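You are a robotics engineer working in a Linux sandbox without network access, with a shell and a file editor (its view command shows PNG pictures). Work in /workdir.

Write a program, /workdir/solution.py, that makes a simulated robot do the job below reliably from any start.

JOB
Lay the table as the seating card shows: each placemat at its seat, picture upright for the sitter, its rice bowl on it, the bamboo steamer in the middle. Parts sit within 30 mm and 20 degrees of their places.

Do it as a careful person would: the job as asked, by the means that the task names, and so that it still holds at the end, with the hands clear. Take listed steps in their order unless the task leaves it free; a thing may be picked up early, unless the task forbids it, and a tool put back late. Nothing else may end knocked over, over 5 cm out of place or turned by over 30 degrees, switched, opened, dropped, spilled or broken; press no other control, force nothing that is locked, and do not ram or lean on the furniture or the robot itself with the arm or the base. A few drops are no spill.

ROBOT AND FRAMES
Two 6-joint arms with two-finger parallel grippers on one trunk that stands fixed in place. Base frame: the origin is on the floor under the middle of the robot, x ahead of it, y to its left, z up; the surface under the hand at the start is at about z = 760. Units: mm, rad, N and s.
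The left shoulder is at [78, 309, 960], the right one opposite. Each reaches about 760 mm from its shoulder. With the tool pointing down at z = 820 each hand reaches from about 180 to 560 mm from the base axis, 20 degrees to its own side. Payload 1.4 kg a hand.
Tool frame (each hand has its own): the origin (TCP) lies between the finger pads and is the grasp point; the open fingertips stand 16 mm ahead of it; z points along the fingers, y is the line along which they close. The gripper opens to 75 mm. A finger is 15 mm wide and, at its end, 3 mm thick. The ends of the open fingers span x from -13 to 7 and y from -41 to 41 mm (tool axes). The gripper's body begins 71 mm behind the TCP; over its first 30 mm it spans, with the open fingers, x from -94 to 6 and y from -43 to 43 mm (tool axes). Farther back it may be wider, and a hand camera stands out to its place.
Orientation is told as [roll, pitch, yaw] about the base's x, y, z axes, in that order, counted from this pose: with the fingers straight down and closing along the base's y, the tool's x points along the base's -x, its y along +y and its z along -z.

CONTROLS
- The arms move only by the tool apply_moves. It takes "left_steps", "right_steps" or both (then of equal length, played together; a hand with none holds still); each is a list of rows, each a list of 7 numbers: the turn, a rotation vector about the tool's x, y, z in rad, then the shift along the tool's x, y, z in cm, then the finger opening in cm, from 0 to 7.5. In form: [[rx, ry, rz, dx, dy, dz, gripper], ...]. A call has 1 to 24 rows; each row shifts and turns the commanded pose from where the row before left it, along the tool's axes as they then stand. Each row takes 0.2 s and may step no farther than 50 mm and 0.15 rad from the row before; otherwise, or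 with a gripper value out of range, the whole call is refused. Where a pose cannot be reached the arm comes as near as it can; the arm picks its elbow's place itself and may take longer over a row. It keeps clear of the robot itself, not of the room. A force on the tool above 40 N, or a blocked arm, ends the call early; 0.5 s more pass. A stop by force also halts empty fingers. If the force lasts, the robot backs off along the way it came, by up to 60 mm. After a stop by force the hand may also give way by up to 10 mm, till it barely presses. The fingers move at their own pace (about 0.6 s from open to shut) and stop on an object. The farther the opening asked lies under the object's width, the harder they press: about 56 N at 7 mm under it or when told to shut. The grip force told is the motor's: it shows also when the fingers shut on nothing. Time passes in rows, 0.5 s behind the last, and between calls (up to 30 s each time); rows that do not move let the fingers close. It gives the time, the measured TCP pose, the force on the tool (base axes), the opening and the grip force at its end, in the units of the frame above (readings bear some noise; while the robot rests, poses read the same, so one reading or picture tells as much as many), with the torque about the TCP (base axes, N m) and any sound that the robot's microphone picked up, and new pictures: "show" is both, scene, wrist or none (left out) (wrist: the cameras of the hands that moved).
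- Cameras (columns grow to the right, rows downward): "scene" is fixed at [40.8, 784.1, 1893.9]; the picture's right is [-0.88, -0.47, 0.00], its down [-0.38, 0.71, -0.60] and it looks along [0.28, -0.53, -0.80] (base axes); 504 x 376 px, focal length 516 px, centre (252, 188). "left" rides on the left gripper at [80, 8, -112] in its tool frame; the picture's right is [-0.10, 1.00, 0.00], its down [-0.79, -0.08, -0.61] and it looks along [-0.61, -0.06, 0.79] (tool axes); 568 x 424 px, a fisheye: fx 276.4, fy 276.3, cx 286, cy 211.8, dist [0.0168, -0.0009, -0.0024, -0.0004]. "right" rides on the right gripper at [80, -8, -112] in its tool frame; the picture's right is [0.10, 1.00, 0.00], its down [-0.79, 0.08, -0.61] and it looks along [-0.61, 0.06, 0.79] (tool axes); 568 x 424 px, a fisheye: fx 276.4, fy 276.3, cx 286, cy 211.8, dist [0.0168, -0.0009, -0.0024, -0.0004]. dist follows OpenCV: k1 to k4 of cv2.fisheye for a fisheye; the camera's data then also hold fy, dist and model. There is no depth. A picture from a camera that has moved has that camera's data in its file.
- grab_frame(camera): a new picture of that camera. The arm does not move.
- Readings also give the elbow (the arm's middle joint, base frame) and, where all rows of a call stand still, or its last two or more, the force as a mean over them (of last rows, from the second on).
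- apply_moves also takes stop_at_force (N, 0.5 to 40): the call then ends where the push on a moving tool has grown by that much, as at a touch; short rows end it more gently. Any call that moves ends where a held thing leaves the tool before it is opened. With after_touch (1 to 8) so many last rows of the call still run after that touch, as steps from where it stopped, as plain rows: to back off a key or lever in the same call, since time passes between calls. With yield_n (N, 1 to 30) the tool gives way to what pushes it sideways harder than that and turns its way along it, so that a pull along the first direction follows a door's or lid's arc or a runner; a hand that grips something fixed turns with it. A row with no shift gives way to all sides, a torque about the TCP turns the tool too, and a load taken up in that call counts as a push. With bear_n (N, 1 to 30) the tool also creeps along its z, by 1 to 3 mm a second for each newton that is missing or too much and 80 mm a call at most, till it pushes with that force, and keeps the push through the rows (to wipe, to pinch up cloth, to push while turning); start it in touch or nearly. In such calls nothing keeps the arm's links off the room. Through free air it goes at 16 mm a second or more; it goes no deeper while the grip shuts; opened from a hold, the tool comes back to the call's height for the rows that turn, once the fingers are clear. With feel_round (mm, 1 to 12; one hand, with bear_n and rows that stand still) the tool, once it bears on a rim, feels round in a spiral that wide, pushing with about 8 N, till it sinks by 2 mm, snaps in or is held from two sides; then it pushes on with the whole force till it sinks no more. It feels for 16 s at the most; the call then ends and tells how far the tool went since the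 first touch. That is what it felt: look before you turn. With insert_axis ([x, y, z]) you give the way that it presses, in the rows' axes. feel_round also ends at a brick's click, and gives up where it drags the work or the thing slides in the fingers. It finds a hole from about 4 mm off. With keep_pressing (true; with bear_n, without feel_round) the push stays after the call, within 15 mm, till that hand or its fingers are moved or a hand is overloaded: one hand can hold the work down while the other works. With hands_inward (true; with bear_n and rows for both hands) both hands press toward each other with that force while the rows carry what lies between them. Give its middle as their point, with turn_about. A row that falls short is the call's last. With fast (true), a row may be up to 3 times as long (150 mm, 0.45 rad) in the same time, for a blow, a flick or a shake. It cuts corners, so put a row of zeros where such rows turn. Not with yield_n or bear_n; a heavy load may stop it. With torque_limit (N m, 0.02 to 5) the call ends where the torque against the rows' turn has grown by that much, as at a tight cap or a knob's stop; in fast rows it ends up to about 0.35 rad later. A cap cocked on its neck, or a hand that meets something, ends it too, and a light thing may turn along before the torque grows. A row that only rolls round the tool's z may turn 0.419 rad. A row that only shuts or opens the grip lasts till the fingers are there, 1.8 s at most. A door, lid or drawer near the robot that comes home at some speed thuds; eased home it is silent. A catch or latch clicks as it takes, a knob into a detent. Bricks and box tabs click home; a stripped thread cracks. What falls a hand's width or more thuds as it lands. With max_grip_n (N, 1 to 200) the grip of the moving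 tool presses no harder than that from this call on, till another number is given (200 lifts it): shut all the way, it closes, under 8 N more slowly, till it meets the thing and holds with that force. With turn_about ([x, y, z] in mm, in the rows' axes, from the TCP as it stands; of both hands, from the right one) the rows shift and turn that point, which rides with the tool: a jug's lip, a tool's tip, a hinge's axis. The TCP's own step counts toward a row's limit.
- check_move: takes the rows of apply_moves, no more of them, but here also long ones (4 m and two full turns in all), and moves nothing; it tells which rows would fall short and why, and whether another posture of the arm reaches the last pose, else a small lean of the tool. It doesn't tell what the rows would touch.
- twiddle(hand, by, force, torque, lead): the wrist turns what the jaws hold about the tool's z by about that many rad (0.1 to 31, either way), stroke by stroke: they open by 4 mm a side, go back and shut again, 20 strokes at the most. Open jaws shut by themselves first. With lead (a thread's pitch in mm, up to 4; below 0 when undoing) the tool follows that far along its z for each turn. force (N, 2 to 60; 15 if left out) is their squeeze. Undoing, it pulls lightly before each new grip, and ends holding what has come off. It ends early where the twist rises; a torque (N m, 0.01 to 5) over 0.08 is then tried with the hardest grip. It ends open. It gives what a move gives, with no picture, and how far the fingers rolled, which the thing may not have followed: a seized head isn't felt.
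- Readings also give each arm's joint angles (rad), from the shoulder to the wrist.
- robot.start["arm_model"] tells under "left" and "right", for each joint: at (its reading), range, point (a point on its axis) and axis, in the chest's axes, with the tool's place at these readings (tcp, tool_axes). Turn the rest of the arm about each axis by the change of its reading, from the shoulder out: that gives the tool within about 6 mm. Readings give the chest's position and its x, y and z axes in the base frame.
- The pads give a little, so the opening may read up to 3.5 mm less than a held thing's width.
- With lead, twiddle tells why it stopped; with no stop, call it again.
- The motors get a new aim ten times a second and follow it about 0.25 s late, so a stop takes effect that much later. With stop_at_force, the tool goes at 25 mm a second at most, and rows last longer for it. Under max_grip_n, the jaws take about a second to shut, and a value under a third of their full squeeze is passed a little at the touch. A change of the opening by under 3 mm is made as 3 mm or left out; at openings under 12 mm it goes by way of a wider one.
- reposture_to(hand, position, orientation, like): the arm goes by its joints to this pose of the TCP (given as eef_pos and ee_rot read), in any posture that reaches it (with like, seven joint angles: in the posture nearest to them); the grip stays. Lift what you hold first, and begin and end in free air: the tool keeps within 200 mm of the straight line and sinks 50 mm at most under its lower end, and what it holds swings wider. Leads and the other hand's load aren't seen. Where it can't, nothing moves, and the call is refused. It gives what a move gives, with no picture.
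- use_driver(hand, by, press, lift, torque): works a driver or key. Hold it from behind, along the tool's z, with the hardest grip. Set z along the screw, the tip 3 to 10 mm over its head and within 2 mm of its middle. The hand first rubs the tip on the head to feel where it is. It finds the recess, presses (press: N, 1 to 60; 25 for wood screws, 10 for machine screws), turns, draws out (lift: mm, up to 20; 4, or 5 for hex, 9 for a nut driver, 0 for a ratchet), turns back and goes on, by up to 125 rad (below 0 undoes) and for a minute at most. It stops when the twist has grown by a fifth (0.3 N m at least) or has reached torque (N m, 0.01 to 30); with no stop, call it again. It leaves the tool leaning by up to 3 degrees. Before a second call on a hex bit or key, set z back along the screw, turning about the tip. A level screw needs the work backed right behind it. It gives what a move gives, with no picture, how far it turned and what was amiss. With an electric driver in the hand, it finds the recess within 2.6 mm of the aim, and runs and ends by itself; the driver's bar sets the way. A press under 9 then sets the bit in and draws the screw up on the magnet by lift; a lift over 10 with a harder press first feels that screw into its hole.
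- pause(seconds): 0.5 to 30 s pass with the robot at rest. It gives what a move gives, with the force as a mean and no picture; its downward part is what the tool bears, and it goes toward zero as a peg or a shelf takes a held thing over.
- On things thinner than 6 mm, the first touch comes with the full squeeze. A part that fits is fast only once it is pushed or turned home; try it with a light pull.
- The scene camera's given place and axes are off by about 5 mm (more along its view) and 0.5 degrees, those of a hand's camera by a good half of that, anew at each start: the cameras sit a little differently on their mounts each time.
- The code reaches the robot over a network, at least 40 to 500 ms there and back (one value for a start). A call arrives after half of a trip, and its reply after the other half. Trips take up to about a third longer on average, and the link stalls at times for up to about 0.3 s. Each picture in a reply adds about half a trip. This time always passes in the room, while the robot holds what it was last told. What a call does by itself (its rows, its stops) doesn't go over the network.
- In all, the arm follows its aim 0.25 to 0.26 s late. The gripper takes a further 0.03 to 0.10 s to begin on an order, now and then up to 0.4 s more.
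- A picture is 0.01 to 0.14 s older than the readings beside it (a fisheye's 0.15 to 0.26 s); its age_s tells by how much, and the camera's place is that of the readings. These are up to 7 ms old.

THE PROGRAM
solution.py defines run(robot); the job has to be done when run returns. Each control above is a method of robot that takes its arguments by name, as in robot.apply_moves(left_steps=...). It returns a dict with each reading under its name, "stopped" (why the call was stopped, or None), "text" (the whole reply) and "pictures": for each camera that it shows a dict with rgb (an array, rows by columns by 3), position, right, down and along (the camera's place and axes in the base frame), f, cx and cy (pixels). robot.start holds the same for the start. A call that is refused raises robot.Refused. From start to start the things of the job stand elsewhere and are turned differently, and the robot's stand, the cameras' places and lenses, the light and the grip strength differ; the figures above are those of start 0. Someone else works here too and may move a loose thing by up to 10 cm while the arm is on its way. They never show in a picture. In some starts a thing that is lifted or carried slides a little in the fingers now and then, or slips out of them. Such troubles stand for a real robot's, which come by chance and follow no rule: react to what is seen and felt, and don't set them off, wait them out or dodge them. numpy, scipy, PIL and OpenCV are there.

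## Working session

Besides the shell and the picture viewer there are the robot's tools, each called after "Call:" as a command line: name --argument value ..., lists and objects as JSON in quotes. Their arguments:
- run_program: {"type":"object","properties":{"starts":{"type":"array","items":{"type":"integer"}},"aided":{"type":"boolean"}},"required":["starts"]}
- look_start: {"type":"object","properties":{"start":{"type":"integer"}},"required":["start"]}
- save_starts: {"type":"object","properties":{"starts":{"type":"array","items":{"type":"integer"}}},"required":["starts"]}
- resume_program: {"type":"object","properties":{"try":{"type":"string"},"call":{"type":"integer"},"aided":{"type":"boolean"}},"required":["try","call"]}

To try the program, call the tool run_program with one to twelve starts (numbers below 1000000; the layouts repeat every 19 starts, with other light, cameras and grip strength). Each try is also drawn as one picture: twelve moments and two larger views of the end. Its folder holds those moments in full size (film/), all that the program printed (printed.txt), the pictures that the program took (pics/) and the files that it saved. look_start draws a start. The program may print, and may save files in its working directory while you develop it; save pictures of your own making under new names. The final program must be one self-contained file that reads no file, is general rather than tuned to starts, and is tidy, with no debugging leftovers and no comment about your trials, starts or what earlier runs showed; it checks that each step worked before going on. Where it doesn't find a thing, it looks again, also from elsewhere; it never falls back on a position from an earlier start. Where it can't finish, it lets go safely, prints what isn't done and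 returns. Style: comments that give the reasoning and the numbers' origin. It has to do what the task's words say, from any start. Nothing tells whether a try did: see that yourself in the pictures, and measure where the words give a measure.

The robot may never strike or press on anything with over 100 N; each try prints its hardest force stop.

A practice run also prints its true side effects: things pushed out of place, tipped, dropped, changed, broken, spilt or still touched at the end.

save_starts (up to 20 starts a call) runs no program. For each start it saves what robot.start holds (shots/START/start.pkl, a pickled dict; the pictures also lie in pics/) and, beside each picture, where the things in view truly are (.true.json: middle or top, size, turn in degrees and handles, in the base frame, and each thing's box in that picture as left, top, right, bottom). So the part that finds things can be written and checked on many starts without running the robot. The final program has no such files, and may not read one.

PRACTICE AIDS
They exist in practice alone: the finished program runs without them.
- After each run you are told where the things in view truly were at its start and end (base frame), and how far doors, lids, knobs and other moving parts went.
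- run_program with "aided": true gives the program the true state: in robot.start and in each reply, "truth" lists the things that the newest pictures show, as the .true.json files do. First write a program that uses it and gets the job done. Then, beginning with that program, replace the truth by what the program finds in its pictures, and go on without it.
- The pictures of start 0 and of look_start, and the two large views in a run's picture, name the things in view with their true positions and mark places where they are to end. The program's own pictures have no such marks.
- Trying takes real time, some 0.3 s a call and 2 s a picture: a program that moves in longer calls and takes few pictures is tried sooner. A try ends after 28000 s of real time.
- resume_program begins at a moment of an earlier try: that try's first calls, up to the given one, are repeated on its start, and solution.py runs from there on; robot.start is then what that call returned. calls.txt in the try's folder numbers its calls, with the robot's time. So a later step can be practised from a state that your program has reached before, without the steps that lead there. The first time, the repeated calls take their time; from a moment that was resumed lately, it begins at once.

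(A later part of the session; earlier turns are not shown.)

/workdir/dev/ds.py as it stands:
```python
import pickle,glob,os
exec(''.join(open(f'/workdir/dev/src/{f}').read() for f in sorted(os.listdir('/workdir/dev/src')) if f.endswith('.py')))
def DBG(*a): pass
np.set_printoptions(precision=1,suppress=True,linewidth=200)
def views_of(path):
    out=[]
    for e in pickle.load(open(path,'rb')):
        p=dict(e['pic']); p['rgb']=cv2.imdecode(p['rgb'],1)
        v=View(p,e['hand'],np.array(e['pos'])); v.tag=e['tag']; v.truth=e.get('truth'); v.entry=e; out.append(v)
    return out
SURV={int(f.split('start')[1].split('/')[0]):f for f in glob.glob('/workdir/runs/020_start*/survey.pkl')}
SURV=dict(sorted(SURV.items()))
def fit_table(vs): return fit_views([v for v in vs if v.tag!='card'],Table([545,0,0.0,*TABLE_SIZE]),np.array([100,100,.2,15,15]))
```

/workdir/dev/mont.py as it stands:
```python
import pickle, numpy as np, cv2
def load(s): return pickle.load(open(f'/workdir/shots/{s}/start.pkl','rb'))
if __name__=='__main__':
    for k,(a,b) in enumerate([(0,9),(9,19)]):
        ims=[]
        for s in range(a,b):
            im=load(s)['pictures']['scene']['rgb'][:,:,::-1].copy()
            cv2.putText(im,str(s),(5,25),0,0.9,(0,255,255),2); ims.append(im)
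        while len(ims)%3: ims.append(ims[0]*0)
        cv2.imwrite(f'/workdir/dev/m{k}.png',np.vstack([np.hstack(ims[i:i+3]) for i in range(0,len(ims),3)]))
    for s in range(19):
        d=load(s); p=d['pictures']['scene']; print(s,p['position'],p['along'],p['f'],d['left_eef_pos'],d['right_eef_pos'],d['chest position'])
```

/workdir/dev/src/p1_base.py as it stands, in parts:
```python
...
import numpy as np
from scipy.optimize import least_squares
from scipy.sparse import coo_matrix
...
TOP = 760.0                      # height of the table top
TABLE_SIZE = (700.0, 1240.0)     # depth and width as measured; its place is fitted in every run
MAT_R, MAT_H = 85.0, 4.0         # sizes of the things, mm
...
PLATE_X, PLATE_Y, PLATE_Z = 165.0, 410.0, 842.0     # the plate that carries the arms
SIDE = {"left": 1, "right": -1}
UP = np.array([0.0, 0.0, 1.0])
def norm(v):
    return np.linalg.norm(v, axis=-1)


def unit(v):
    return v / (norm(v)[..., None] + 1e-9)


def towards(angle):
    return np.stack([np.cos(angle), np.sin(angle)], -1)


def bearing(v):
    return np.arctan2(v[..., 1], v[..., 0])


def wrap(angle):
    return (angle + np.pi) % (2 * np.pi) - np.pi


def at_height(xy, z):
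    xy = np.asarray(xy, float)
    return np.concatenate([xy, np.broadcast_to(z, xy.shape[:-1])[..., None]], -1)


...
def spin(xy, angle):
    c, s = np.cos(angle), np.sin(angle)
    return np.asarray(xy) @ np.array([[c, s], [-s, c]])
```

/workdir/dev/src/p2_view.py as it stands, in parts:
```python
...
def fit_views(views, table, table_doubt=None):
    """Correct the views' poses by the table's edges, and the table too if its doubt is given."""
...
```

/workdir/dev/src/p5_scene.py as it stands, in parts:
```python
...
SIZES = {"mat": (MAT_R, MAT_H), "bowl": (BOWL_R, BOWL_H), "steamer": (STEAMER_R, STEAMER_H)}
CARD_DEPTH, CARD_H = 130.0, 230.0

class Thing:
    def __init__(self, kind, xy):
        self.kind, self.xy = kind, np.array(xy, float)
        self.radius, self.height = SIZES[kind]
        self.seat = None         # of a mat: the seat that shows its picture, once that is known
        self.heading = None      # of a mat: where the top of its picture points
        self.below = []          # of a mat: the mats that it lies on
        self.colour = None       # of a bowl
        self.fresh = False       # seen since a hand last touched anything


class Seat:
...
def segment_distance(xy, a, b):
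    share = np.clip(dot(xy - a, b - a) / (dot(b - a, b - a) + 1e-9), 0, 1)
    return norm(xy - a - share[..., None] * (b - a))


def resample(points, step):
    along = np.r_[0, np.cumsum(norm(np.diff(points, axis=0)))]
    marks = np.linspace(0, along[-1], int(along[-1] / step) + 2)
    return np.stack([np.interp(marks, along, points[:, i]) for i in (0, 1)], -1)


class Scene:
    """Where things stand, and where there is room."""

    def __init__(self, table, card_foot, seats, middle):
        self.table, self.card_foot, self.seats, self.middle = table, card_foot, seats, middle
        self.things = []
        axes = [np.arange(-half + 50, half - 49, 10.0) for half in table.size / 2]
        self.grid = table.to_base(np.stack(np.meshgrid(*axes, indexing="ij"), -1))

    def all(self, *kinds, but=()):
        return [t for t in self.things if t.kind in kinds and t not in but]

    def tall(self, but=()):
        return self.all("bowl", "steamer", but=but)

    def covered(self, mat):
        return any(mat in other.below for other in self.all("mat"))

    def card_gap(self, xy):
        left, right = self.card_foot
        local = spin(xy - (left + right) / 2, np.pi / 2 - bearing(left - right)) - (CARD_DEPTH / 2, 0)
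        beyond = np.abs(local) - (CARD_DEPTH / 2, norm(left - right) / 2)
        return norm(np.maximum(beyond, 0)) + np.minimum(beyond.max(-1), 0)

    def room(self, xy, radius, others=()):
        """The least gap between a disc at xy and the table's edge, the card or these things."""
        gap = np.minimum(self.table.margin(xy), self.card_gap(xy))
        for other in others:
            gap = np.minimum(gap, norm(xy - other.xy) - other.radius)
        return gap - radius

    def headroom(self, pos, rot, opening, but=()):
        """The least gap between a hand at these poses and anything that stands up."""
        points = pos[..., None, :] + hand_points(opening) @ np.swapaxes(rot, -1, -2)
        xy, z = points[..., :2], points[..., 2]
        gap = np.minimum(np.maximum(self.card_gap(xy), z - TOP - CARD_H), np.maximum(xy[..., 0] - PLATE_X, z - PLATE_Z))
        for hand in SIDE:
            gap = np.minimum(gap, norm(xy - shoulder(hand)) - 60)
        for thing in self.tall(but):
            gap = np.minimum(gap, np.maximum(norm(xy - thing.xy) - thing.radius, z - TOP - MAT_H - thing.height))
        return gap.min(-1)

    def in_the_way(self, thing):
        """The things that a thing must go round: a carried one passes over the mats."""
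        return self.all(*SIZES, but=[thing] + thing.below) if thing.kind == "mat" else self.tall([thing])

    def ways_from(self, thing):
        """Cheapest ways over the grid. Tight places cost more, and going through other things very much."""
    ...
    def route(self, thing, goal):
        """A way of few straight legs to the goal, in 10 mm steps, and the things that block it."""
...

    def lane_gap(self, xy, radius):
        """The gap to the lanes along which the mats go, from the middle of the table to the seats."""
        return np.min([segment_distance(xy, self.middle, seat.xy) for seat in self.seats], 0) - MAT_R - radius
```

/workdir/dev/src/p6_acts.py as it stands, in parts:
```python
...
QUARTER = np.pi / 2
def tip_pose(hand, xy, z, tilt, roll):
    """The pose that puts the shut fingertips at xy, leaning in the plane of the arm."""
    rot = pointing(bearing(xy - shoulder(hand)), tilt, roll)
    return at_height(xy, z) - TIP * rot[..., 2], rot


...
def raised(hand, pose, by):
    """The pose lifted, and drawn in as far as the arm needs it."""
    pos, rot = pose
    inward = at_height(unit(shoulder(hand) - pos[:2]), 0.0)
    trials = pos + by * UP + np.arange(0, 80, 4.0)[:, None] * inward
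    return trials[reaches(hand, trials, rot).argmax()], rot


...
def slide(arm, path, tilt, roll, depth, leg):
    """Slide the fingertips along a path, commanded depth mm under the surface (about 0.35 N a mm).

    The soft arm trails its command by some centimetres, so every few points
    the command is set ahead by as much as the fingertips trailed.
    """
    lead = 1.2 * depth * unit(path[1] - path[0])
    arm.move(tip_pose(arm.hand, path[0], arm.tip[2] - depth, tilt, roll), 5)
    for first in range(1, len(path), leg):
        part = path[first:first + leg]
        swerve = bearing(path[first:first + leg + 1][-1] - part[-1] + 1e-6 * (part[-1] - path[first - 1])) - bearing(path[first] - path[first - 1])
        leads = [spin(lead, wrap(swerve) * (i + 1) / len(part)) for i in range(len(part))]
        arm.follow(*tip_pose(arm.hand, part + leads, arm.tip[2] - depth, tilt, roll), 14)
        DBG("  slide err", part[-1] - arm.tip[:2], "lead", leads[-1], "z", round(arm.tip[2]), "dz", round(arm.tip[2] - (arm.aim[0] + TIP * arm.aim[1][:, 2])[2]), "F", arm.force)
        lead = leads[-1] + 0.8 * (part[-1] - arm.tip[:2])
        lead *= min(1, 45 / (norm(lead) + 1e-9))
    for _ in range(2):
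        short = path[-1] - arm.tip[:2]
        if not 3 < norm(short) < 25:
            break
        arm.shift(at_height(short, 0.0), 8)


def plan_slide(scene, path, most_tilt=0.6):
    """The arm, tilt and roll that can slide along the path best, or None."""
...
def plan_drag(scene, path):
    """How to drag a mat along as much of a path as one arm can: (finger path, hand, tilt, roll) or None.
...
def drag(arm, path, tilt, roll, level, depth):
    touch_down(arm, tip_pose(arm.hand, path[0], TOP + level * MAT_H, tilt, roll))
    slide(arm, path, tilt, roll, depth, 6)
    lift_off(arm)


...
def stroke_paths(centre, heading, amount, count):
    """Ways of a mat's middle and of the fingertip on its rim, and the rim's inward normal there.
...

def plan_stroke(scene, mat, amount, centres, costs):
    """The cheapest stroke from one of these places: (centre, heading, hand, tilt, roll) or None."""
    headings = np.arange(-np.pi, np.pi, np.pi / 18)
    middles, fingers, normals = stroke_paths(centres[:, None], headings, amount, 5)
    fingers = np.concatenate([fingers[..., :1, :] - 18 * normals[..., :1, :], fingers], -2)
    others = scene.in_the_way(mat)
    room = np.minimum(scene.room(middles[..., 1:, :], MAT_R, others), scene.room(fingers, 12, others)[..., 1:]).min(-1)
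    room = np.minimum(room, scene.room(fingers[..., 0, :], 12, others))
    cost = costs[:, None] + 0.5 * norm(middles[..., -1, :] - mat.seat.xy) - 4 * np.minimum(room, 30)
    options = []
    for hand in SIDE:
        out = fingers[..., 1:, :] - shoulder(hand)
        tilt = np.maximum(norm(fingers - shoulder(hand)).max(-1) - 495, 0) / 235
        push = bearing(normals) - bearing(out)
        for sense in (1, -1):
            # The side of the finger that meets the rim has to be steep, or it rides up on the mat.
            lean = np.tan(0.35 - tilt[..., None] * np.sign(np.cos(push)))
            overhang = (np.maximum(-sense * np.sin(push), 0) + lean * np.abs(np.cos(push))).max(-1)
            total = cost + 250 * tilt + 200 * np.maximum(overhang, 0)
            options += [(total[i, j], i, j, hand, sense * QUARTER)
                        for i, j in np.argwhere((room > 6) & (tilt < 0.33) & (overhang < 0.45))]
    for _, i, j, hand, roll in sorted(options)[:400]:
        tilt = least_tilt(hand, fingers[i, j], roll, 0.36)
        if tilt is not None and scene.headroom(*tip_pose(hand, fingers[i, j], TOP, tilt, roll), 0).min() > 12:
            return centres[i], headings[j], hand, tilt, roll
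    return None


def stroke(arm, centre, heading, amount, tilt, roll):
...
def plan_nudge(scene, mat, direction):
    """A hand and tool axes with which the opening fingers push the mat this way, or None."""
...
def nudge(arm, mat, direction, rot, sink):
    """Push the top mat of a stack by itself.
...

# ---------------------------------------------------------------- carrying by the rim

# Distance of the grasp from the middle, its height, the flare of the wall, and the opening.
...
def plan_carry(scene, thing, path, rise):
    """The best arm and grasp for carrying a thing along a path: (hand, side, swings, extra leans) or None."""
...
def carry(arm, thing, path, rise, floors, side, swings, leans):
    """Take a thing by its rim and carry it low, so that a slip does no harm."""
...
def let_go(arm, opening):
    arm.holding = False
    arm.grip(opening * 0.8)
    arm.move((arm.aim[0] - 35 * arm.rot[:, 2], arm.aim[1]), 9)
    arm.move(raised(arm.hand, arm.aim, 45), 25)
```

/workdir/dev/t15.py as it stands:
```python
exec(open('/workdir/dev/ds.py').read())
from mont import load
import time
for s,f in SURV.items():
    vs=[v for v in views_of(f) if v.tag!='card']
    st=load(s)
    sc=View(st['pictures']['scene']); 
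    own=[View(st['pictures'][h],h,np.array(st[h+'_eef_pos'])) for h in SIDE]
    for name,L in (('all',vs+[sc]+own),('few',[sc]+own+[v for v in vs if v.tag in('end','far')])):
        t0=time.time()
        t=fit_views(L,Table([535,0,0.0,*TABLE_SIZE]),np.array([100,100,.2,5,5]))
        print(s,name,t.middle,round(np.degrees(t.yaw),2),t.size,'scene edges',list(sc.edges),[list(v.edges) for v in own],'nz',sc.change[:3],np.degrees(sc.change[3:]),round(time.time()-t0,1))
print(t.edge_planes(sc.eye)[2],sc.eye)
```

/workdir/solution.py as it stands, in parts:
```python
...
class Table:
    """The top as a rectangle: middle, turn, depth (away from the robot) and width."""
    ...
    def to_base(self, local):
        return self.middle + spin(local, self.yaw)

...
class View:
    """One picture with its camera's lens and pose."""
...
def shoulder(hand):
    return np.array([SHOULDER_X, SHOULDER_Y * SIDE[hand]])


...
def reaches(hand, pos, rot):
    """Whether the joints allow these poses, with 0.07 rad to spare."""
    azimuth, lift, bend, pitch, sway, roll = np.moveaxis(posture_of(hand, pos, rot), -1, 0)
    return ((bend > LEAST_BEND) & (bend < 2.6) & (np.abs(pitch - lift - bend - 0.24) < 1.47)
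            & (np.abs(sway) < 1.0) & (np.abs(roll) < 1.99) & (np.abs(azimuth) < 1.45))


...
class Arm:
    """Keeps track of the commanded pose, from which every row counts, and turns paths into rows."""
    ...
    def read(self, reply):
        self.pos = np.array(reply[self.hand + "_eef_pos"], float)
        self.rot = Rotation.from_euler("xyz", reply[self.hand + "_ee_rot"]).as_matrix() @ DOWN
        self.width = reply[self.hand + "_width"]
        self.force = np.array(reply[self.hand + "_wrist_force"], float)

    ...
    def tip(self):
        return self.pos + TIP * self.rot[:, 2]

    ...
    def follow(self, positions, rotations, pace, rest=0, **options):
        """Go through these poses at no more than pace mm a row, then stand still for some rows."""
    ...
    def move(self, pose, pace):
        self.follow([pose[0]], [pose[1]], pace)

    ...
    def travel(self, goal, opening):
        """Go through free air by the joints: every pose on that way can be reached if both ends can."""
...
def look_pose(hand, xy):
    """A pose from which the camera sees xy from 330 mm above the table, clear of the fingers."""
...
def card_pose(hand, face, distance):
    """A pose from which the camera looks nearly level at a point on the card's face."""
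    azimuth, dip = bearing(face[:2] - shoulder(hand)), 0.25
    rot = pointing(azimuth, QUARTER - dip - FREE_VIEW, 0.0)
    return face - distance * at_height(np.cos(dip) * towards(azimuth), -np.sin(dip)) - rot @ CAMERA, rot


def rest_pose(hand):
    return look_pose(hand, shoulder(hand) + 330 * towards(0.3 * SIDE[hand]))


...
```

```bash
cd /workdir/dev; sed -i 's/normal\[2\] > 0.12:       #/normal[2] < -0.12:      #/' src/p2_view.py; grep -n "normal\[2\]" src/p2_view.py; python3 t15.py
```

```text
107:            if near.sum() < 25 or normal[2] < -0.12:      # seen from outside, the top's side passes for the top
1 all [571.6 -10. ] 3.78 [ 701.1 1238.3] scene edges [0, 3] [[0, 2, 3], [1, 2, 3]] nz [-1.1  0.3 -0.3] [0.2 0.2 0. ] 1.4
1 few [570.8 -10.7] 3.71 [ 701.6 1238.1] scene edges [0, 3] [[0, 2, 3], [1, 2, 3]] nz [-1.3  0.3 -0.5] [ 0.3  0.2 -0. ] 0.3
2 all [566.8 -12.6] 3.85 [ 698.6 1238.9] scene edges [0, 1] [[0, 1, 2, 3], [0, 1, 2, 3]] nz [ 1.3 -0.7  2.4] [ 0.4  0.5 -0.3] 1.5
2 few [566.2 -13.3] 3.84 [ 698.7 1238.6] scene edges [0, 1] [[0, 1, 2, 3], [0, 1, 2, 3]] nz [ 1.2 -0.8  2.4] [ 0.4  0.5 -0.3] 0.6
4 all [567.7 -15. ] 2.64 [ 700.2 1242.9] scene edges [1, 2, 3] [[0, 1, 2, 3], [1]] nz [ -1.2 -10.7  -5.1] [0.1 0.6 0.7] 3.4
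4 few [561.4 -17.2] 2.07 [ 701.6 1244.1] scene edges [1, 2, 3] [[0, 1, 2, 3], [1]] nz [-1.6 -9.2 -4.6] [0.1 0.6 0.1] 1.4
5 all [518.3  44.5] 3.65 [ 702.6 1241.6] scene edges [0, 1, 2, 3] [[1, 3], [0, 1, 2, 3]] nz [-2.9  3.8 -1.4] [0.3 0.7 0.6] 2.2
5 few [519.   44.1] 3.39 [ 702.9 1241.2] scene edges [0, 1, 2, 3] [[1, 3], [0, 1, 2, 3]] nz [-1.6  4.3 -1.7] [0.4 0.6 0.3] 0.8
8 all [523.6  35.8] 2.93 [ 693.5 1239.7] scene edges [0, 1, 2] [[0, 1, 2, 3], [0, 1, 2, 3]] nz [ 0.6 -2.8 -1.1] [ 0.2 -0.   0.1] 2.6
8 few [525.4  33.5] 2.85 [ 697.9 1234.2] scene edges [0, 1, 2] [[1, 2, 3], [0, 1, 2, 3]] nz [-1.4 -0.4  2.6] [ 0.3 -0.2  0. ] 1.2
10 all [518.9 -15.2] 3.04 [ 700.9 1239.7] scene edges [0, 1, 2, 3] [[0, 1, 3], [0, 1, 2]] nz [-0.7 -2.3 -0.4] [-0.1  0.2 -0.5] 1.7
10 few [517.3 -15.8] 3.18 [ 701.4 1240. ] scene edges [0, 1, 2, 3] [[0, 1, 3], [0, 1, 2]] nz [-1.5 -2.1 -0.2] [-0.1  0.3 -0.4] 0.4
12 all [522.8 -65.2] 3.42 [ 703.7 1244.8] scene edges [0] [[0, 3], [0, 1, 2, 3]] nz [-0.7 -0.  -0.6] [ 0.2  0.2 -0.3] 1.3
12 few [524.8 -66. ] 3.19 [ 702.5 1243.7] scene edges [0] [[0, 2, 3], [0, 1, 2, 3]] nz [-0.4 -0.  -0.3] [ 0.2  0.1 -0.3] 0.4
15 all [570.5  -9.6] 3.98 [ 700.3 1237.9] scene edges [0, 1] [[2, 3], [0, 1, 2, 3]] nz [ 0.4 -0.8  1.3] [-0.1  0.6  0.1] 1.5
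15 few [569.9  -9.8] 3.82 [ 700.3 1237.9] scene edges [0, 1] [[2, 3], [0, 1, 2, 3]] nz [ 0.5 -0.9  1.5] [-0.1  0.5 -0. ] 0.4
16 all [516.1 -11.7] 3.61 [ 697.8 1241.6] scene edges [0] [[1, 3], [0, 1, 2, 3]] nz [-0.4 -0.  -0.5] [ 0.1  0.2 -0.1] 2.4
16 few [515.8 -12.5] 3.49 [ 697.2 1241.5] scene edges [0] [[1, 3], [0, 1, 2, 3]] nz [-0.5 -0.  -0.6] [ 0.1  0.2 -0.1] 0.8
18 all [519.1  36.9] 3.57 [ 704.4 1241.9] scene edges [0, 1, 2, 3] [[0, 1, 2, 3], [0, 1, 2, 3]] nz [ 3.7 -1.1 -2.9] [ 0.1 -0.1 -0.5] 1.3
18 few [519.5  37. ] 3.55 [ 704.8 1242.4] scene edges [0, 1, 2, 3] [[0, 1, 2, 3], [0, 1, 2, 3]] nz [ 3.5 -1.1 -2.6] [ 0.1 -0.1 -0.5] 0.4
[[ 0.8  0.1  0.6]
 [ 0.1 -0.9  0.4]
 [-1.  -0.1 -0.1]
 [-0.1  0.8  0.6]] [  94.3 -110.6 1853.3]
```

```bash
cd /workdir/dev
python3 - <<'E'
p='src/p6_acts.py'; s=open(p).read()
old=s[s.index("    lead = 1.2 * depth * unit(path[1] - path[0])"):s.index("        DBG(\"  slide err\"")]
new='''    course = bearing(np.gradient(path, axis=0))
    lead = 1.2 * depth * towards(course[0])
    arm.move(tip_pose(arm.hand, path[0], arm.tip[2] - depth, tilt, roll), 5)
    for first in range(1, len(path), leg):
        part = path[first:first + leg]
        leads = np.array([spin(lead, angle - course[first - 1]) for angle in course[first:first + leg]])
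        arm.follow(*tip_pose(arm.hand, part + leads, arm.tip[2] - depth, tilt, roll), 14)
'''
s=s.replace(old,new)
s=s.replace('''# ---------------------------------------------------------------- carrying by the rim
''','''CARD_SPREAD = 180.0              # the card's weight rests on the corners of its foot, this far from its middle


def plan_card_push(scene, seat, home):
    """A push on the card's face, by the corner nearest to the seat: (fingertip path, hand, tilt, roll) or None.

    A pushed thing both yields and turns, in the ratio that the spread of its footing sets.
    Of the pushes that keep its middle near its first place (home), take the least that frees the seat.
    """
    foot = scene.card_foot
    across = unit(foot[0] - foot[1])
    back = spin(across, -QUARTER)
    middle = foot.mean(0) + CARD_DEPTH / 2 * back
    spot = foot.mean(0) + np.sign((seat.xy - middle) @ across) * (norm(foot[0] - foot[1]) / 2 - 22) * across + 9 * back
    lever = spot - middle
    trials = []
    for slant in np.linspace(-0.55, 0.55, 7):
        for length in range(8, 100, 4):
            push = length * spin(back, slant)
            shift = (CARD_SPREAD ** 2 * push + lever * (lever @ push)) / (CARD_SPREAD ** 2 + lever @ lever)
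            angle = (lever[0] * shift[1] - lever[1] * shift[0]) / CARD_SPREAD ** 2
            gap = card_gap(middle + shift + spin(foot - middle, angle), seat.xy) - MAT_R
            strayed = norm(middle + shift - home)
            if strayed < 43:
                trials.append((4 * max(-gap - 3, 0) + strayed, gap, length, slant))
    if not trials or min(trials)[1] < scene.card_gap(seat.xy) - MAT_R + 4:
        return None
    _, _, length, slant = min(trials)
    length = length if length < 35 else 0.7 * length       # most of the way, then look again
    path = np.array([spot - 30 * back, spot, spot + length * spin(back, slant)])
    hand = min(SIDE, key=lambda h: norm(spot - shoulder(h)))
    for tilt in np.arange(0.7, 1.15, 0.1):
        pose = tip_pose(hand, path, TOP + 25, tilt, QUARTER)
        if reaches(hand, *pose).all():
            return path, hand, tilt, QUARTER
    return None


def push_card(arm, path, tilt, roll):
    start, touch, end = zip(*tip_pose(arm.hand, path, TOP + 25, tilt, roll))
    arm.travel(raised(arm.hand, start, 70), 0)
    arm.aim = arm.pos, arm.rot
    arm.move(start, 12)
    arm.shift(start[0] - arm.pos, 8, rest=1)
    offset = arm.aim[0] - arm.pos
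    arm.follow([touch[0] + offset, end[0] + offset], [touch[1], end[1]], 4, rest=1)
    DBG("  card push short by", end[0] - arm.pos)
    arm.shift(np.clip(end[0] - arm.pos, -15, 15), 4, rest=1)
    DBG("  card push short by", end[0] - arm.pos)
    arm.move((start[0] + offset, start[1]), 15)
    arm.move(raised(arm.hand, start, 70), 25)


# ---------------------------------------------------------------- carrying by the rim
''')
open(p,'w').write(s)

p='src/p5_scene.py'; s=open(p).read()
old=s[s.index("    def card_gap(self, xy):"):s.index("    def room(self")]
s=s.replace(old,'''    def card_gap(self, xy):
        return card_gap(self.card_foot, xy)

    def place_of(self, seat):
        """Where a seat's mat is to lie: up to 20 mm off the seat if the card stands that near."""
        spots = seat.xy + np.arange(0, 21, 2.0)[:, None, None] * towards(np.arange(0, 6.28, 0.2))
        spots = spots.reshape(-1, 2)
        return spots[np.minimum(self.card_gap(spots) - MAT_R, 4).round(1).argmax()]

''')
s=s.replace('''class Scene:
''','''def card_gap(foot, xy):
    """The distance from the card's footprint, given the left and right end of its front edge."""
    left, right = foot
    local = spin(xy - (left + right) / 2, np.pi / 2 - bearing(left - right)) - (CARD_DEPTH / 2, 0)
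    beyond = np.abs(local) - (CARD_DEPTH / 2, norm(left - right) / 2)
    return norm(np.maximum(beyond, 0)) + np.minimum(beyond.max(-1), 0)


class Scene:
''')
s=s.replace("CARD_DEPTH, CARD_H = 130.0, 230.0","CARD_DEPTH, CARD_H = 124.0, 230.0")
open(p,'w').write(s)
E
cat > src/p8_job.py <<'E'
# ---------------------------------------------------------------- the job

# The task allows 30 mm and 20 degrees. Aim well inside that, and don't redo what has once passed
# unless it is later seen to be near the limit.
NEAR, STILL_NEAR = 12.0, 20.0
STRAIGHT, STILL_STRAIGHT = np.radians(9), np.radians(14)
MOST_STEPS = 130


class Step:
    """One action: what it handles, with which hand, and where to look afterwards."""

    def __init__(self, label, thing, hand, act, end):
        self.label, self.thing, self.hand, self.act, self.end = label, thing, hand, act, end


class Job:
    def __init__(self, robot):
        self.robot = robot
        self.arms = {hand: Arm(robot, hand) for hand in SIDE}
        self.busy = set(SIDE)        # hands that are not at rest
        self.scene = None
        self.sink = 2.0              # how far under a mat's top the fingertips hover to push it alone
        self.overhang = 22.0         # how far beyond the mats below a press must lie to pull the top one alone

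    # ------------------------------------------------------------ looking

    def use(self, hand):
        """Get the other arm out of the way."""
        for other in self.busy - {hand}:
            self.arms[other].travel(rest_pose(other), 75)
        self.busy = {hand}
        return self.arms[hand]

    def picture(self, hand, pose):
        arm = self.use(hand)
        arm.travel(pose, 75)
        return View(self.robot.grab_frame(camera=hand)["pictures"][hand], hand, arm.pos)

    def look(self, xy, hand=None):
        hand = hand or min(SIDE, key=lambda h: norm(xy - shoulder(h)) - 100 * (h in self.busy))
        view = self.picture(hand, look_pose(hand, xy))
        fit_views([view], self.scene.table)
        self.note(view)

    # ------------------------------------------------------------ what is left to do

    def mat_off(self, mat):
        return norm(mat.xy - self.scene.place_of(mat.seat)), abs(wrap(mat.seat.heading - mat.heading))

    def laid(self, mat):
        if mat.seat is None or mat.below or self.scene.covered(mat):
            return False
        away, askew = self.mat_off(mat)
        mat.done = away < (STILL_NEAR if mat.done else NEAR) and askew < (STILL_STRAIGHT if mat.done else STRAIGHT)
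        return mat.done

    def stands_at(self, thing, xy):
        thing.done = norm(thing.xy - xy) < (STILL_NEAR if thing.done else NEAR)
        return thing.done

    def bowl_places(self):
        """Each seat's bowl and its place: of the bowls of the right colour, those with the shortest ways."""
        scene = self.scene
        bowls = scene.all("bowl")
        places = [(seat.xy + scene.place_of(seat)) / 2 for seat in scene.seats]
        cost = [[np.sqrt(norm(bowl.xy - xy)) + 100 * (bowl.colour != seat.colour) for bowl in bowls]
                for seat, xy in zip(scene.seats, places)]
        return [(bowls[j], places[i]) for i, j in zip(*linear_sum_assignment(cost))]

    def to_do(self):
        """Steps that would bring the job forward, the most urgent first; None where one can't be planned."""
        scene = self.scene
        mats = [mat for mat in scene.all("mat") if not self.laid(mat)]
        if mats:
            yield from self.mat_steps(mats)
            return
        # Far places first, so that nothing is carried past what already stands; the steamer comes last.
        places = sorted(self.bowl_places(), key=lambda pair: -pair[1][0])
        places += [(steamer, scene.middle) for steamer in scene.all("steamer")]
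        places = [(thing, xy) for thing, xy in places if not self.stands_at(thing, xy)]
        for thing, xy in places:
            if scene.room(xy, thing.radius, scene.tall([thing])) > -8 and (thing.kind == "bowl" or len(places) == 1):
                yield self.bring(thing, xy)
        for thing, xy in places:
            for other in scene.tall([thing]):
                if scene.room(xy, thing.radius, [other]) < 25 and not other.done:
                    yield self.park(other)

    def mat_steps(self, mats):
        scene = self.scene
        laid = [mat.seat for mat in scene.all("mat") if mat not in mats]
        seats = [seat for seat in scene.seats if seat not in laid]
        for thing in scene.tall():
            if not thing.done and scene.lane_gap(thing.xy, thing.radius, seats) < -5:
                yield self.park(thing)
        for seat in seats:
            if scene.card_gap(seat.xy) - MAT_R < -10:
                yield self.ease_card(seat)
        tops = [mat for mat in mats if mat.seat and not scene.covered(mat)]
        free = sorted((mat for mat in tops if not mat.below), key=lambda mat: -mat.seat.xy[0])
        routes = [scene.route(mat, scene.place_of(mat.seat)) for mat in free]
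        for mat, (path, blockers) in zip(free, routes):
            if not blockers:
                yield self.deliver(mat, path)
        for mat in tops:
            if mat.below:
                yield self.peel(mat)
        for mat, (path, blockers) in zip(free, routes):
            for other in blockers:
                yield self.shove(other, path) if other.kind == "mat" else self.park(other, path)
        # Nothing could be planned: make room beside the mats.
        for mat in tops:
            for other in sorted(scene.tall(), key=lambda thing: norm(thing.xy - mat.xy))[:2]:
                if scene.room(mat.xy, MAT_R, [other]) < 90:
                    yield self.park(other, mat.xy[None], 100)

    # ------------------------------------------------------------ steps with mats

    def drag_step(self, label, mat, path):
        how = plan_drag(self.scene, path)
        if how is None:
            return None
        fingers, hand, tilt, roll = how
        level = 1 + bool(mat.below)
        return Step(label, mat, hand, lambda arm: drag(arm, fingers, tilt, roll, level, 9 + 4 * level),
                    path[len(fingers) - 1])

    def deliver(self, mat, path):
        """Turn a free mat, where there is room for that, then drag it to its seat."""
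        scene = self.scene
        askew = wrap(mat.seat.heading - mat.heading)
        if abs(askew) < STRAIGHT:
            return self.drag_step("drag a mat to its seat", mat, path)
        amount = askew / np.ceil(abs(askew) / 0.95)
        how = plan_stroke(scene, mat, amount, mat.xy[None], np.zeros(1), 6)
        if how:
            _, heading, hand, tilt, roll = how
            end = stroke_paths(mat.xy, np.array(heading), amount, 2)[0][-1]
            return Step("turn a mat", mat, hand, lambda arm: stroke(arm, mat.xy, heading, amount, tilt, roll), end)
        cells = scene.grid[::3, ::3].reshape(-1, 2)
        ways = scene.ways_from(mat)[0].reshape(scene.grid.shape[:2])[::3, ::3].ravel()
        good = (scene.room(cells, MAT_R, scene.in_the_way(mat)) > 12) & (ways < 1200) & (ways > 20)
        how = plan_stroke(scene, mat, amount, cells[good], 0.6 * ways[good], 18)
        if how:
            path, blockers = scene.route(mat, how[0])
            if not blockers:
                return self.drag_step("drag a mat to where it can be turned", mat, path)
        return None

    def peel(self, mat):
        """Take the top mat off the ones below, which would follow it if it were pressed on top of them."""
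        scene = self.scene
        options = []
        for direction in np.arange(0, 2 * np.pi, np.pi / 18):
            path = mat.xy + np.arange(0, 300, 10.0)[:, None] * towards(direction)
            clear = np.min([norm(path - lower.xy) for lower in mat.below], 0) > 2 * MAT_R + 14
            path = path[:max(clear.argmax(), 3) + 1]
            room = scene.room(path[1:], MAT_R, scene.in_the_way(mat)).min()
            presses = mat.xy + np.arange(30, 71, 10.0)[:, None] * towards(direction)
            spare = np.min([norm(presses - lower.xy) for lower in mat.below], 0) - MAT_R - self.overhang
            if clear.any() and room > 0:
                cost = (10 * len(path) + 0.3 * norm(path[-1] - mat.seat.xy) + 8 * max(-spare[-1], 0)
                        - 2 * min(spare[-1], 25) - 3 * min(room, 25))
                press = presses[(spare > 25).argmax() if spare[-1] > 25 else -1]
                options.append((cost, direction, path, path + press - mat.xy, spare[-1] > 0))
        for _, direction, path, fingers, overhangs in sorted(options, key=lambda option: option[0]):
            pull = plan_slide(scene, fingers)
            if pull and overhangs:
                hand, tilt, roll = pull
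                return Step("pull a mat off the pile", mat, hand,
                            lambda arm: drag(arm, fingers, tilt, roll, 1.5, 17), path[-1])
            push = pull and plan_nudge(scene, mat, direction)
            if push:
                return Step("nudge a mat over the one below", mat, push[0],
                            lambda arm: nudge(arm, mat, direction, push[1], self.sink), path[2])
        # No room to peel here: move the whole stack into the open.
        return self.shove(mat, np.array([t.xy for t in scene.in_the_way(mat)]), 60) if len(mat.below) == 1 else None

    def learn(self, step, start, below):
        """Adapt the peeling to what the mats did."""
        moved = norm(step.thing.xy - start) > 7
        followed = any(norm(lower.xy - xy) > 12 for lower, xy in below)
        if step.label.startswith("nudge"):
            self.sink = np.clip(self.sink + (-0.8 if followed else 0 if moved else 0.8), 0.5, 5.5)
        elif step.label.startswith("pull") and followed:
            self.overhang = min(self.overhang + 12, 60)

    def shove(self, mat, path, gap=15):
        """Drag a mat, with what lies under it, away from a path."""
        scene = self.scene
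        if scene.covered(mat):
            return None
        cells = scene.grid.reshape(-1, 2)
        room = np.minimum(scene.room(cells, MAT_R, scene.in_the_way(mat)),
                          norm(cells[:, None] - path).min(1) - 2 * MAT_R - gap + 10)
        far = np.min([norm(cells - shoulder(hand)) for hand in SIDE], 0)
        cost = scene.ways_from(mat)[0] + 20 * np.maximum(15 - room, 0) + 3 * np.maximum(far - 520, 0)
        way, blockers = scene.route(mat, cells[cost.argmin()])
        return None if blockers or len(way) < 4 else self.drag_step("drag a mat aside", mat, way)

    def ease_card(self, seat):
        how = plan_card_push(self.scene, seat, self.card_home)
        if how is None:
            return None
        path, hand, tilt, roll = how
        pose = tip_pose(hand, path, TOP + 25, tilt, roll)
        if self.scene.headroom(*pose, 0, card=False).min() < 8:
            return None
        return Step("ease the card off a seat", None, hand, lambda arm: push_card(arm, path, tilt, roll), path[-1])

    # ------------------------------------------------------------ steps with bowls and the steamer

    def carry_step(self, label, thing, goal):
        """Carry low round the other things if there is a way, else over them."""
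        scene = self.scene
        path, blockers = scene.route(thing, goal)
        floors = [MAT_H * (scene.room(xy, 25, scene.all("mat")) < 0) for xy in (thing.xy, goal)]
        low = [] if blockers else [(resample(path, 25), 22)]
        for way, rise in low + [(resample(np.array([thing.xy, goal]), 25), 90)]:
            how = plan_carry(scene, thing, way, rise)
            if how:
                return Step(label, thing, how[0], lambda arm: carry(arm, thing, way, rise, floors, *how[1:]), goal)
        return None

    def bring(self, thing, goal):
        step = self.carry_step(f"carry a {thing.kind} to its place", thing, goal)
        if step:
            return step
        # Out of one arm's reach: hand it over by way of a spot that both arms reach.
        scene = self.scene
        cells = scene.grid.reshape(-1, 2)
        far = np.max([norm(cells - shoulder(hand)) for hand in SIDE], 0)
        spot = cells[(far + 20 * np.maximum(35 - scene.room(cells, thing.radius, scene.tall([thing])), 0)).argmin()]
        return self.carry_step(f"hand a {thing.kind} over", thing, spot) if norm(spot - thing.xy) > 60 else None

    def park(self, thing, avoid=None, gap=15, make_room=True):
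        """Set a tall thing down off the lanes of the mats; shift a neighbour first if that is the only way."""
        scene = self.scene
        cells = scene.grid.reshape(-1, 2)
        room = np.minimum(scene.room(cells, thing.radius, scene.all("mat")), scene.lane_gap(cells, thing.radius))
        if avoid is not None:
            room = np.minimum(room, norm(cells[:, None] - avoid).min(1) - MAT_R - thing.radius - gap + 10)
        far = np.min([norm(cells - shoulder(hand)) for hand in SIDE], 0)
        cost = 0.2 * norm(cells - thing.xy) - np.minimum(room, 60) + np.maximum(far - 450, 0) + 1e4 * (room < 8)
        cost += 1e4 * (far < 215)
        others = scene.tall([thing])
        gaps = np.array([scene.room(cells, thing.radius, [other]) for other in others]).reshape(-1, len(cells))
        cost += (2 * np.clip(30 - gaps, 0, 40) + (300 if make_room else 1e4) * (gaps < 12)).sum(0)
        for _ in range(6):
            best = cost.argmin()
            if cost[best] > 5e3:
                break
            crowding = [other for other, gap in zip(others, gaps[:, best]) if gap < 12]
            if crowding:
                step = self.park(crowding[0], cells[best][None], 25, False)
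            else:
                step = self.carry_step(f"park a {thing.kind}", thing, cells[best])
            if step:
                return step
            cost[norm(cells - cells[best]) < 45] = 1e4
        return None

    # ------------------------------------------------------------ the loop

    def recover(self, arm):
        """After a move that was cut short: set down what is held, and rise."""
        for _ in range(3):
            try:
                if arm.holding and arm.width > 1.2:
                    arm.shift(min(TOP + 46 - arm.pos[2], 0) * UP, 3)
                if arm.holding:
                    let_go(arm, 48)
                arm.move(raised(arm.hand, arm.aim, max(TOP + 110 - arm.pos[2], 10)), 15)
                return
            except Hindered:
                arm.width = 0

    def perform(self, step):
        thing = step.thing
        DBG("STEP", step.label, step.hand, self.name(thing), "to", step.end)
        before = thing and (thing.xy, [(lower, lower.xy) for lower in thing.below])
        arm = self.use(step.hand)
        try:
            step.act(arm)
        except Hindered as reason:
            print(f"Could not {step.label}: {reason}")
            self.recover(arm)
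        for other in self.scene.things:
            other.fresh = False
        if thing:
            thing.xy, thing.done = step.end, False
            self.look(0.7 * step.end + 0.3 * before[0], step.hand)
            self.learn(step, *before)
        else:
            self.look(step.end, step.hand)

    def work(self):
        self.survey()
        for _ in range(MOST_STEPS):
            step = next(filter(None, self.to_do()), None)
            stale = [thing for thing in ([step.thing] if step else self.scene.things) if thing and not thing.fresh]
            if stale:
                self.look(stale[0].xy, step and step.hand)
                stale[0].fresh = True
            elif step:
                self.perform(step)
            else:
                break
        self.use(None) if False else None
        for hand in self.busy:
            self.arms[hand].travel(rest_pose(hand), 75)


def run(robot):
    Job(robot).work()
E
python3 - <<'E'
p='/workdir/dev/src/p5_scene.py'; s=open(p).read()
s=s.replace('''        self.fresh = False       # seen since a hand last touched anything
''','''        self.fresh = False       # seen since a hand last touched anything
        self.done = False        # has been found in its place
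''')
s=s.replace('''    def lane_gap(self, xy, radius):
        """The gap to the lanes along which the mats go, from the middle of the table to the seats."""
        return np.min([segment_distance(xy, self.middle, seat.xy) for seat in self.seats], 0) - MAT_R - radius''','''    def lane_gap(self, xy, radius, seats=None):
        """The gap to the lanes along which the mats go, from the middle of the table to the seats."""
        return np.min([segment_distance(xy, self.middle, seat.xy) for seat in seats or self.seats], 0) - MAT_R - radius''')
s=s.replace("def headroom(self, pos, rot, opening, but=()):","def headroom(self, pos, rot, opening, but=(), card=True):")
s=s.replace('''        gap = np.minimum(np.maximum(self.card_gap(xy), z - TOP - CARD_H), np.maximum(xy[..., 0] - PLATE_X, z - PLATE_Z))
''','''        gap = np.maximum(xy[..., 0] - PLATE_X, z - PLATE_Z)
        if card:
            gap = np.minimum(gap, np.maximum(self.card_gap(xy), z - TOP - CARD_H))
''')
open(p,'w').write(s)
p='/workdir/dev/src/p6_acts.py'; s=open(p).read()
s=s.replace("def plan_stroke(scene, mat, amount, centres, costs):","def plan_stroke(scene, mat, amount, centres, costs, least_room):").replace("(room > 6) &","(room > least_room) &")
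s=s.replace(".min() > 12:\n            return centres",".min() > 6 + least_room:\n            return centres")
open(p,'w').write(s)
p='/workdir/dev/src/p1_base.py'; s=open(p).read()
s=s.replace("import least_squares","import least_squares, linear_sum_assignment")
open(p,'w').write(s)
E
cat > aided.py <<'E'
import pickle, time
np.set_printoptions(precision=1, suppress=True, linewidth=200)
LOG = []
def DBG(*a): print(*a)
PLAN = {"cat": (0, 245, -87, "white"), "rabbit": (-497, 11, -177, "green"), "dog": (497, 11, 3, "blue"),
        "pink": (-277, -142, 93, "white"), "brown": (277, -142, 93, "white")}
class Spy:
    def __init__(s, robot): s.r = robot; s.start = robot.start; s.Refused = robot.Refused; s.truth = robot.start.get('truth'); s.t = 0
    def apply_moves(s, **k):
        r = s.r.apply_moves(**k); s.t = r['time']; return r
    def grab_frame(s, camera):
        r = s.r.grab_frame(camera=camera); s.truth = r.get('truth'); s.last = r; return r
_picture = Job.picture
def picture(self, hand, pose):
    v = _picture(self, hand, pose)
    p = dict(self.robot.last['pictures'][hand]); p['rgb'] = cv2.imencode('.png', p['rgb'])[1]
    LOG.append(dict(tag='', hand=hand, pic=p, truth=self.robot.truth, pos=self.arms[hand].pos, t=self.robot.t,
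                    table=self.scene and self.scene.table.values))
    return v
Job.picture = picture
def name(self, t):
    if t is None: return 'card'
    return f"{t.seat.picture if t.seat else t.kind} {t.xy}" + (f" askew {np.degrees(wrap(t.seat.heading - t.heading)):.0f}" if t.seat else '') + f" t={self.robot.t:.0f}"
Job.name = name
def foot_of(t):
    c, a = np.array(t['centre'][:2]), np.radians(t['yaw'] + 90)
    return np.array([c - 62 * towards(a) + s * 170 * towards(a + QUARTER) for s in (1, -1)])
def note(self, view, truth=None):
    sc = self.scene
    for t in truth or self.robot.truth:
        xy = np.array(t['centre'][:2])
        if 'card' in t['name']:
            sc.card_foot = foot_of(t); continue
        kind = t['name'].split()[-1].replace('placemat', 'mat')
        if kind not in SIZES: continue
        same = sc.all(kind)
        if kind == 'mat':
            seat = next(s for s in sc.seats if s.picture == t['name'].split()[0])
            th = next((m for m in same if m.seat is seat), None)
        else:
            th = min(same, key=lambda m: norm(m.xy - xy)) if same else None
            if th and norm(th.xy - xy) > 60 and len(same) < (5 if kind == 'bowl' else 1): th = None
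        if th is None:
            th = Thing(kind, xy); sc.things.append(th)
        if norm(th.xy - xy) > 2.5 or (kind == 'mat' and th.heading is not None and abs(wrap(th.heading - np.radians(t['yaw'] + 90))) > 0.03):
            DBG('   seen', t['name'], 'off expected by', xy - th.xy, 'z', t['centre'][2], 'tilt', t['tilt'], '' if kind != 'mat' else f"turned {np.degrees(wrap(np.radians(t['yaw'] + 90) - th.heading)):.0f}")
        th.xy, th.fresh = xy, True
        if kind == 'mat': th.seat, th.heading, th.z = seat, np.radians(t['yaw'] + 90), t['centre'][2]
    for m in sc.all('mat'):
        m.below = [o for o in sc.all('mat') if o.z < m.z and norm(o.xy - m.xy) < 2 * MAT_R - 3]
Job.note = note
def survey(self):
    st = self.robot.start
    views = [View(st['pictures']['scene'])] + [View(st['pictures'][h], h, self.arms[h].pos) for h in SIDE]
    truths = [st['truth']]
    for h in SIDE:
        for xy in ((480, 430 * SIDE[h]), (640, 0)):
            views.append(self.picture(h, look_pose(h, np.array(xy, float)))); truths.append(self.robot.truth)
    table = fit_views(views, Table([535, 0, 0.0, *TABLE_SIZE]), np.array([100, 100, .2, 5, 5]))
    DBG('table', table.middle, np.degrees(table.yaw), table.size)
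    seats = [Seat(table.to_base(np.array([-v, -u], float)), np.radians(y + 87) + table.yaw, c, n) for n, (u, v, y, c) in PLAN.items()]
    self.scene = sc = Scene(table, None, seats, table.to_base(np.array([-27., 0])))
    for t in truths: self.note(None, t)
    self.card_home = sc.card_foot.mean(0) + 62 * spin(unit(sc.card_foot[0] - sc.card_foot[1]), -QUARTER)
    bowls = sorted(sc.all('bowl'), key=lambda b: -b.xy[1])
    for b in bowls: b.colour = 'white'
    max(bowls[:3], key=lambda b: b.xy[1] - b.xy[0]).colour = 'green'; bowls[3].colour = 'blue'
    face = at_height(sc.card_foot.mean(0), TOP + 90)
    h = 'right'
    self.picture(h, card_pose(h, face, 330)); LOG[-1]['tag'] = 'card'
    self.look(sc.middle, h)
Job.survey = survey
def run(robot):
    job = Job(Spy(robot))
    try: job.work()
    finally:
        pickle.dump(LOG, open('log.pkl', 'wb'))
        sc = job.scene
        for m in sc.all('mat'): print('END', m.seat.picture, m.xy - m.seat.xy, round(np.degrees(wrap(m.heading - m.seat.heading))))
        for b, xy in job.bowl_places(): print('END bowl', b.colour, b.xy - xy)
        print('END steamer', sc.all('steamer')[0].xy - sc.middle, 'time', job.robot.t)
E
cat > build.sh <<'E'
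cd /workdir/dev; cat src/p*.py "$@" > ../solution.py
E
sed -i 's/MOST_STEPS = 130/MOST_STEPS = 16/' src/p8_job.py; sed -i '/self.use(None) if False/d' src/p8_job.py; sh build.sh aided.py; python3 -m pyflakes ../solution.py 2>&1 | head
```

```text
python3.13: No module named pyflakes
```

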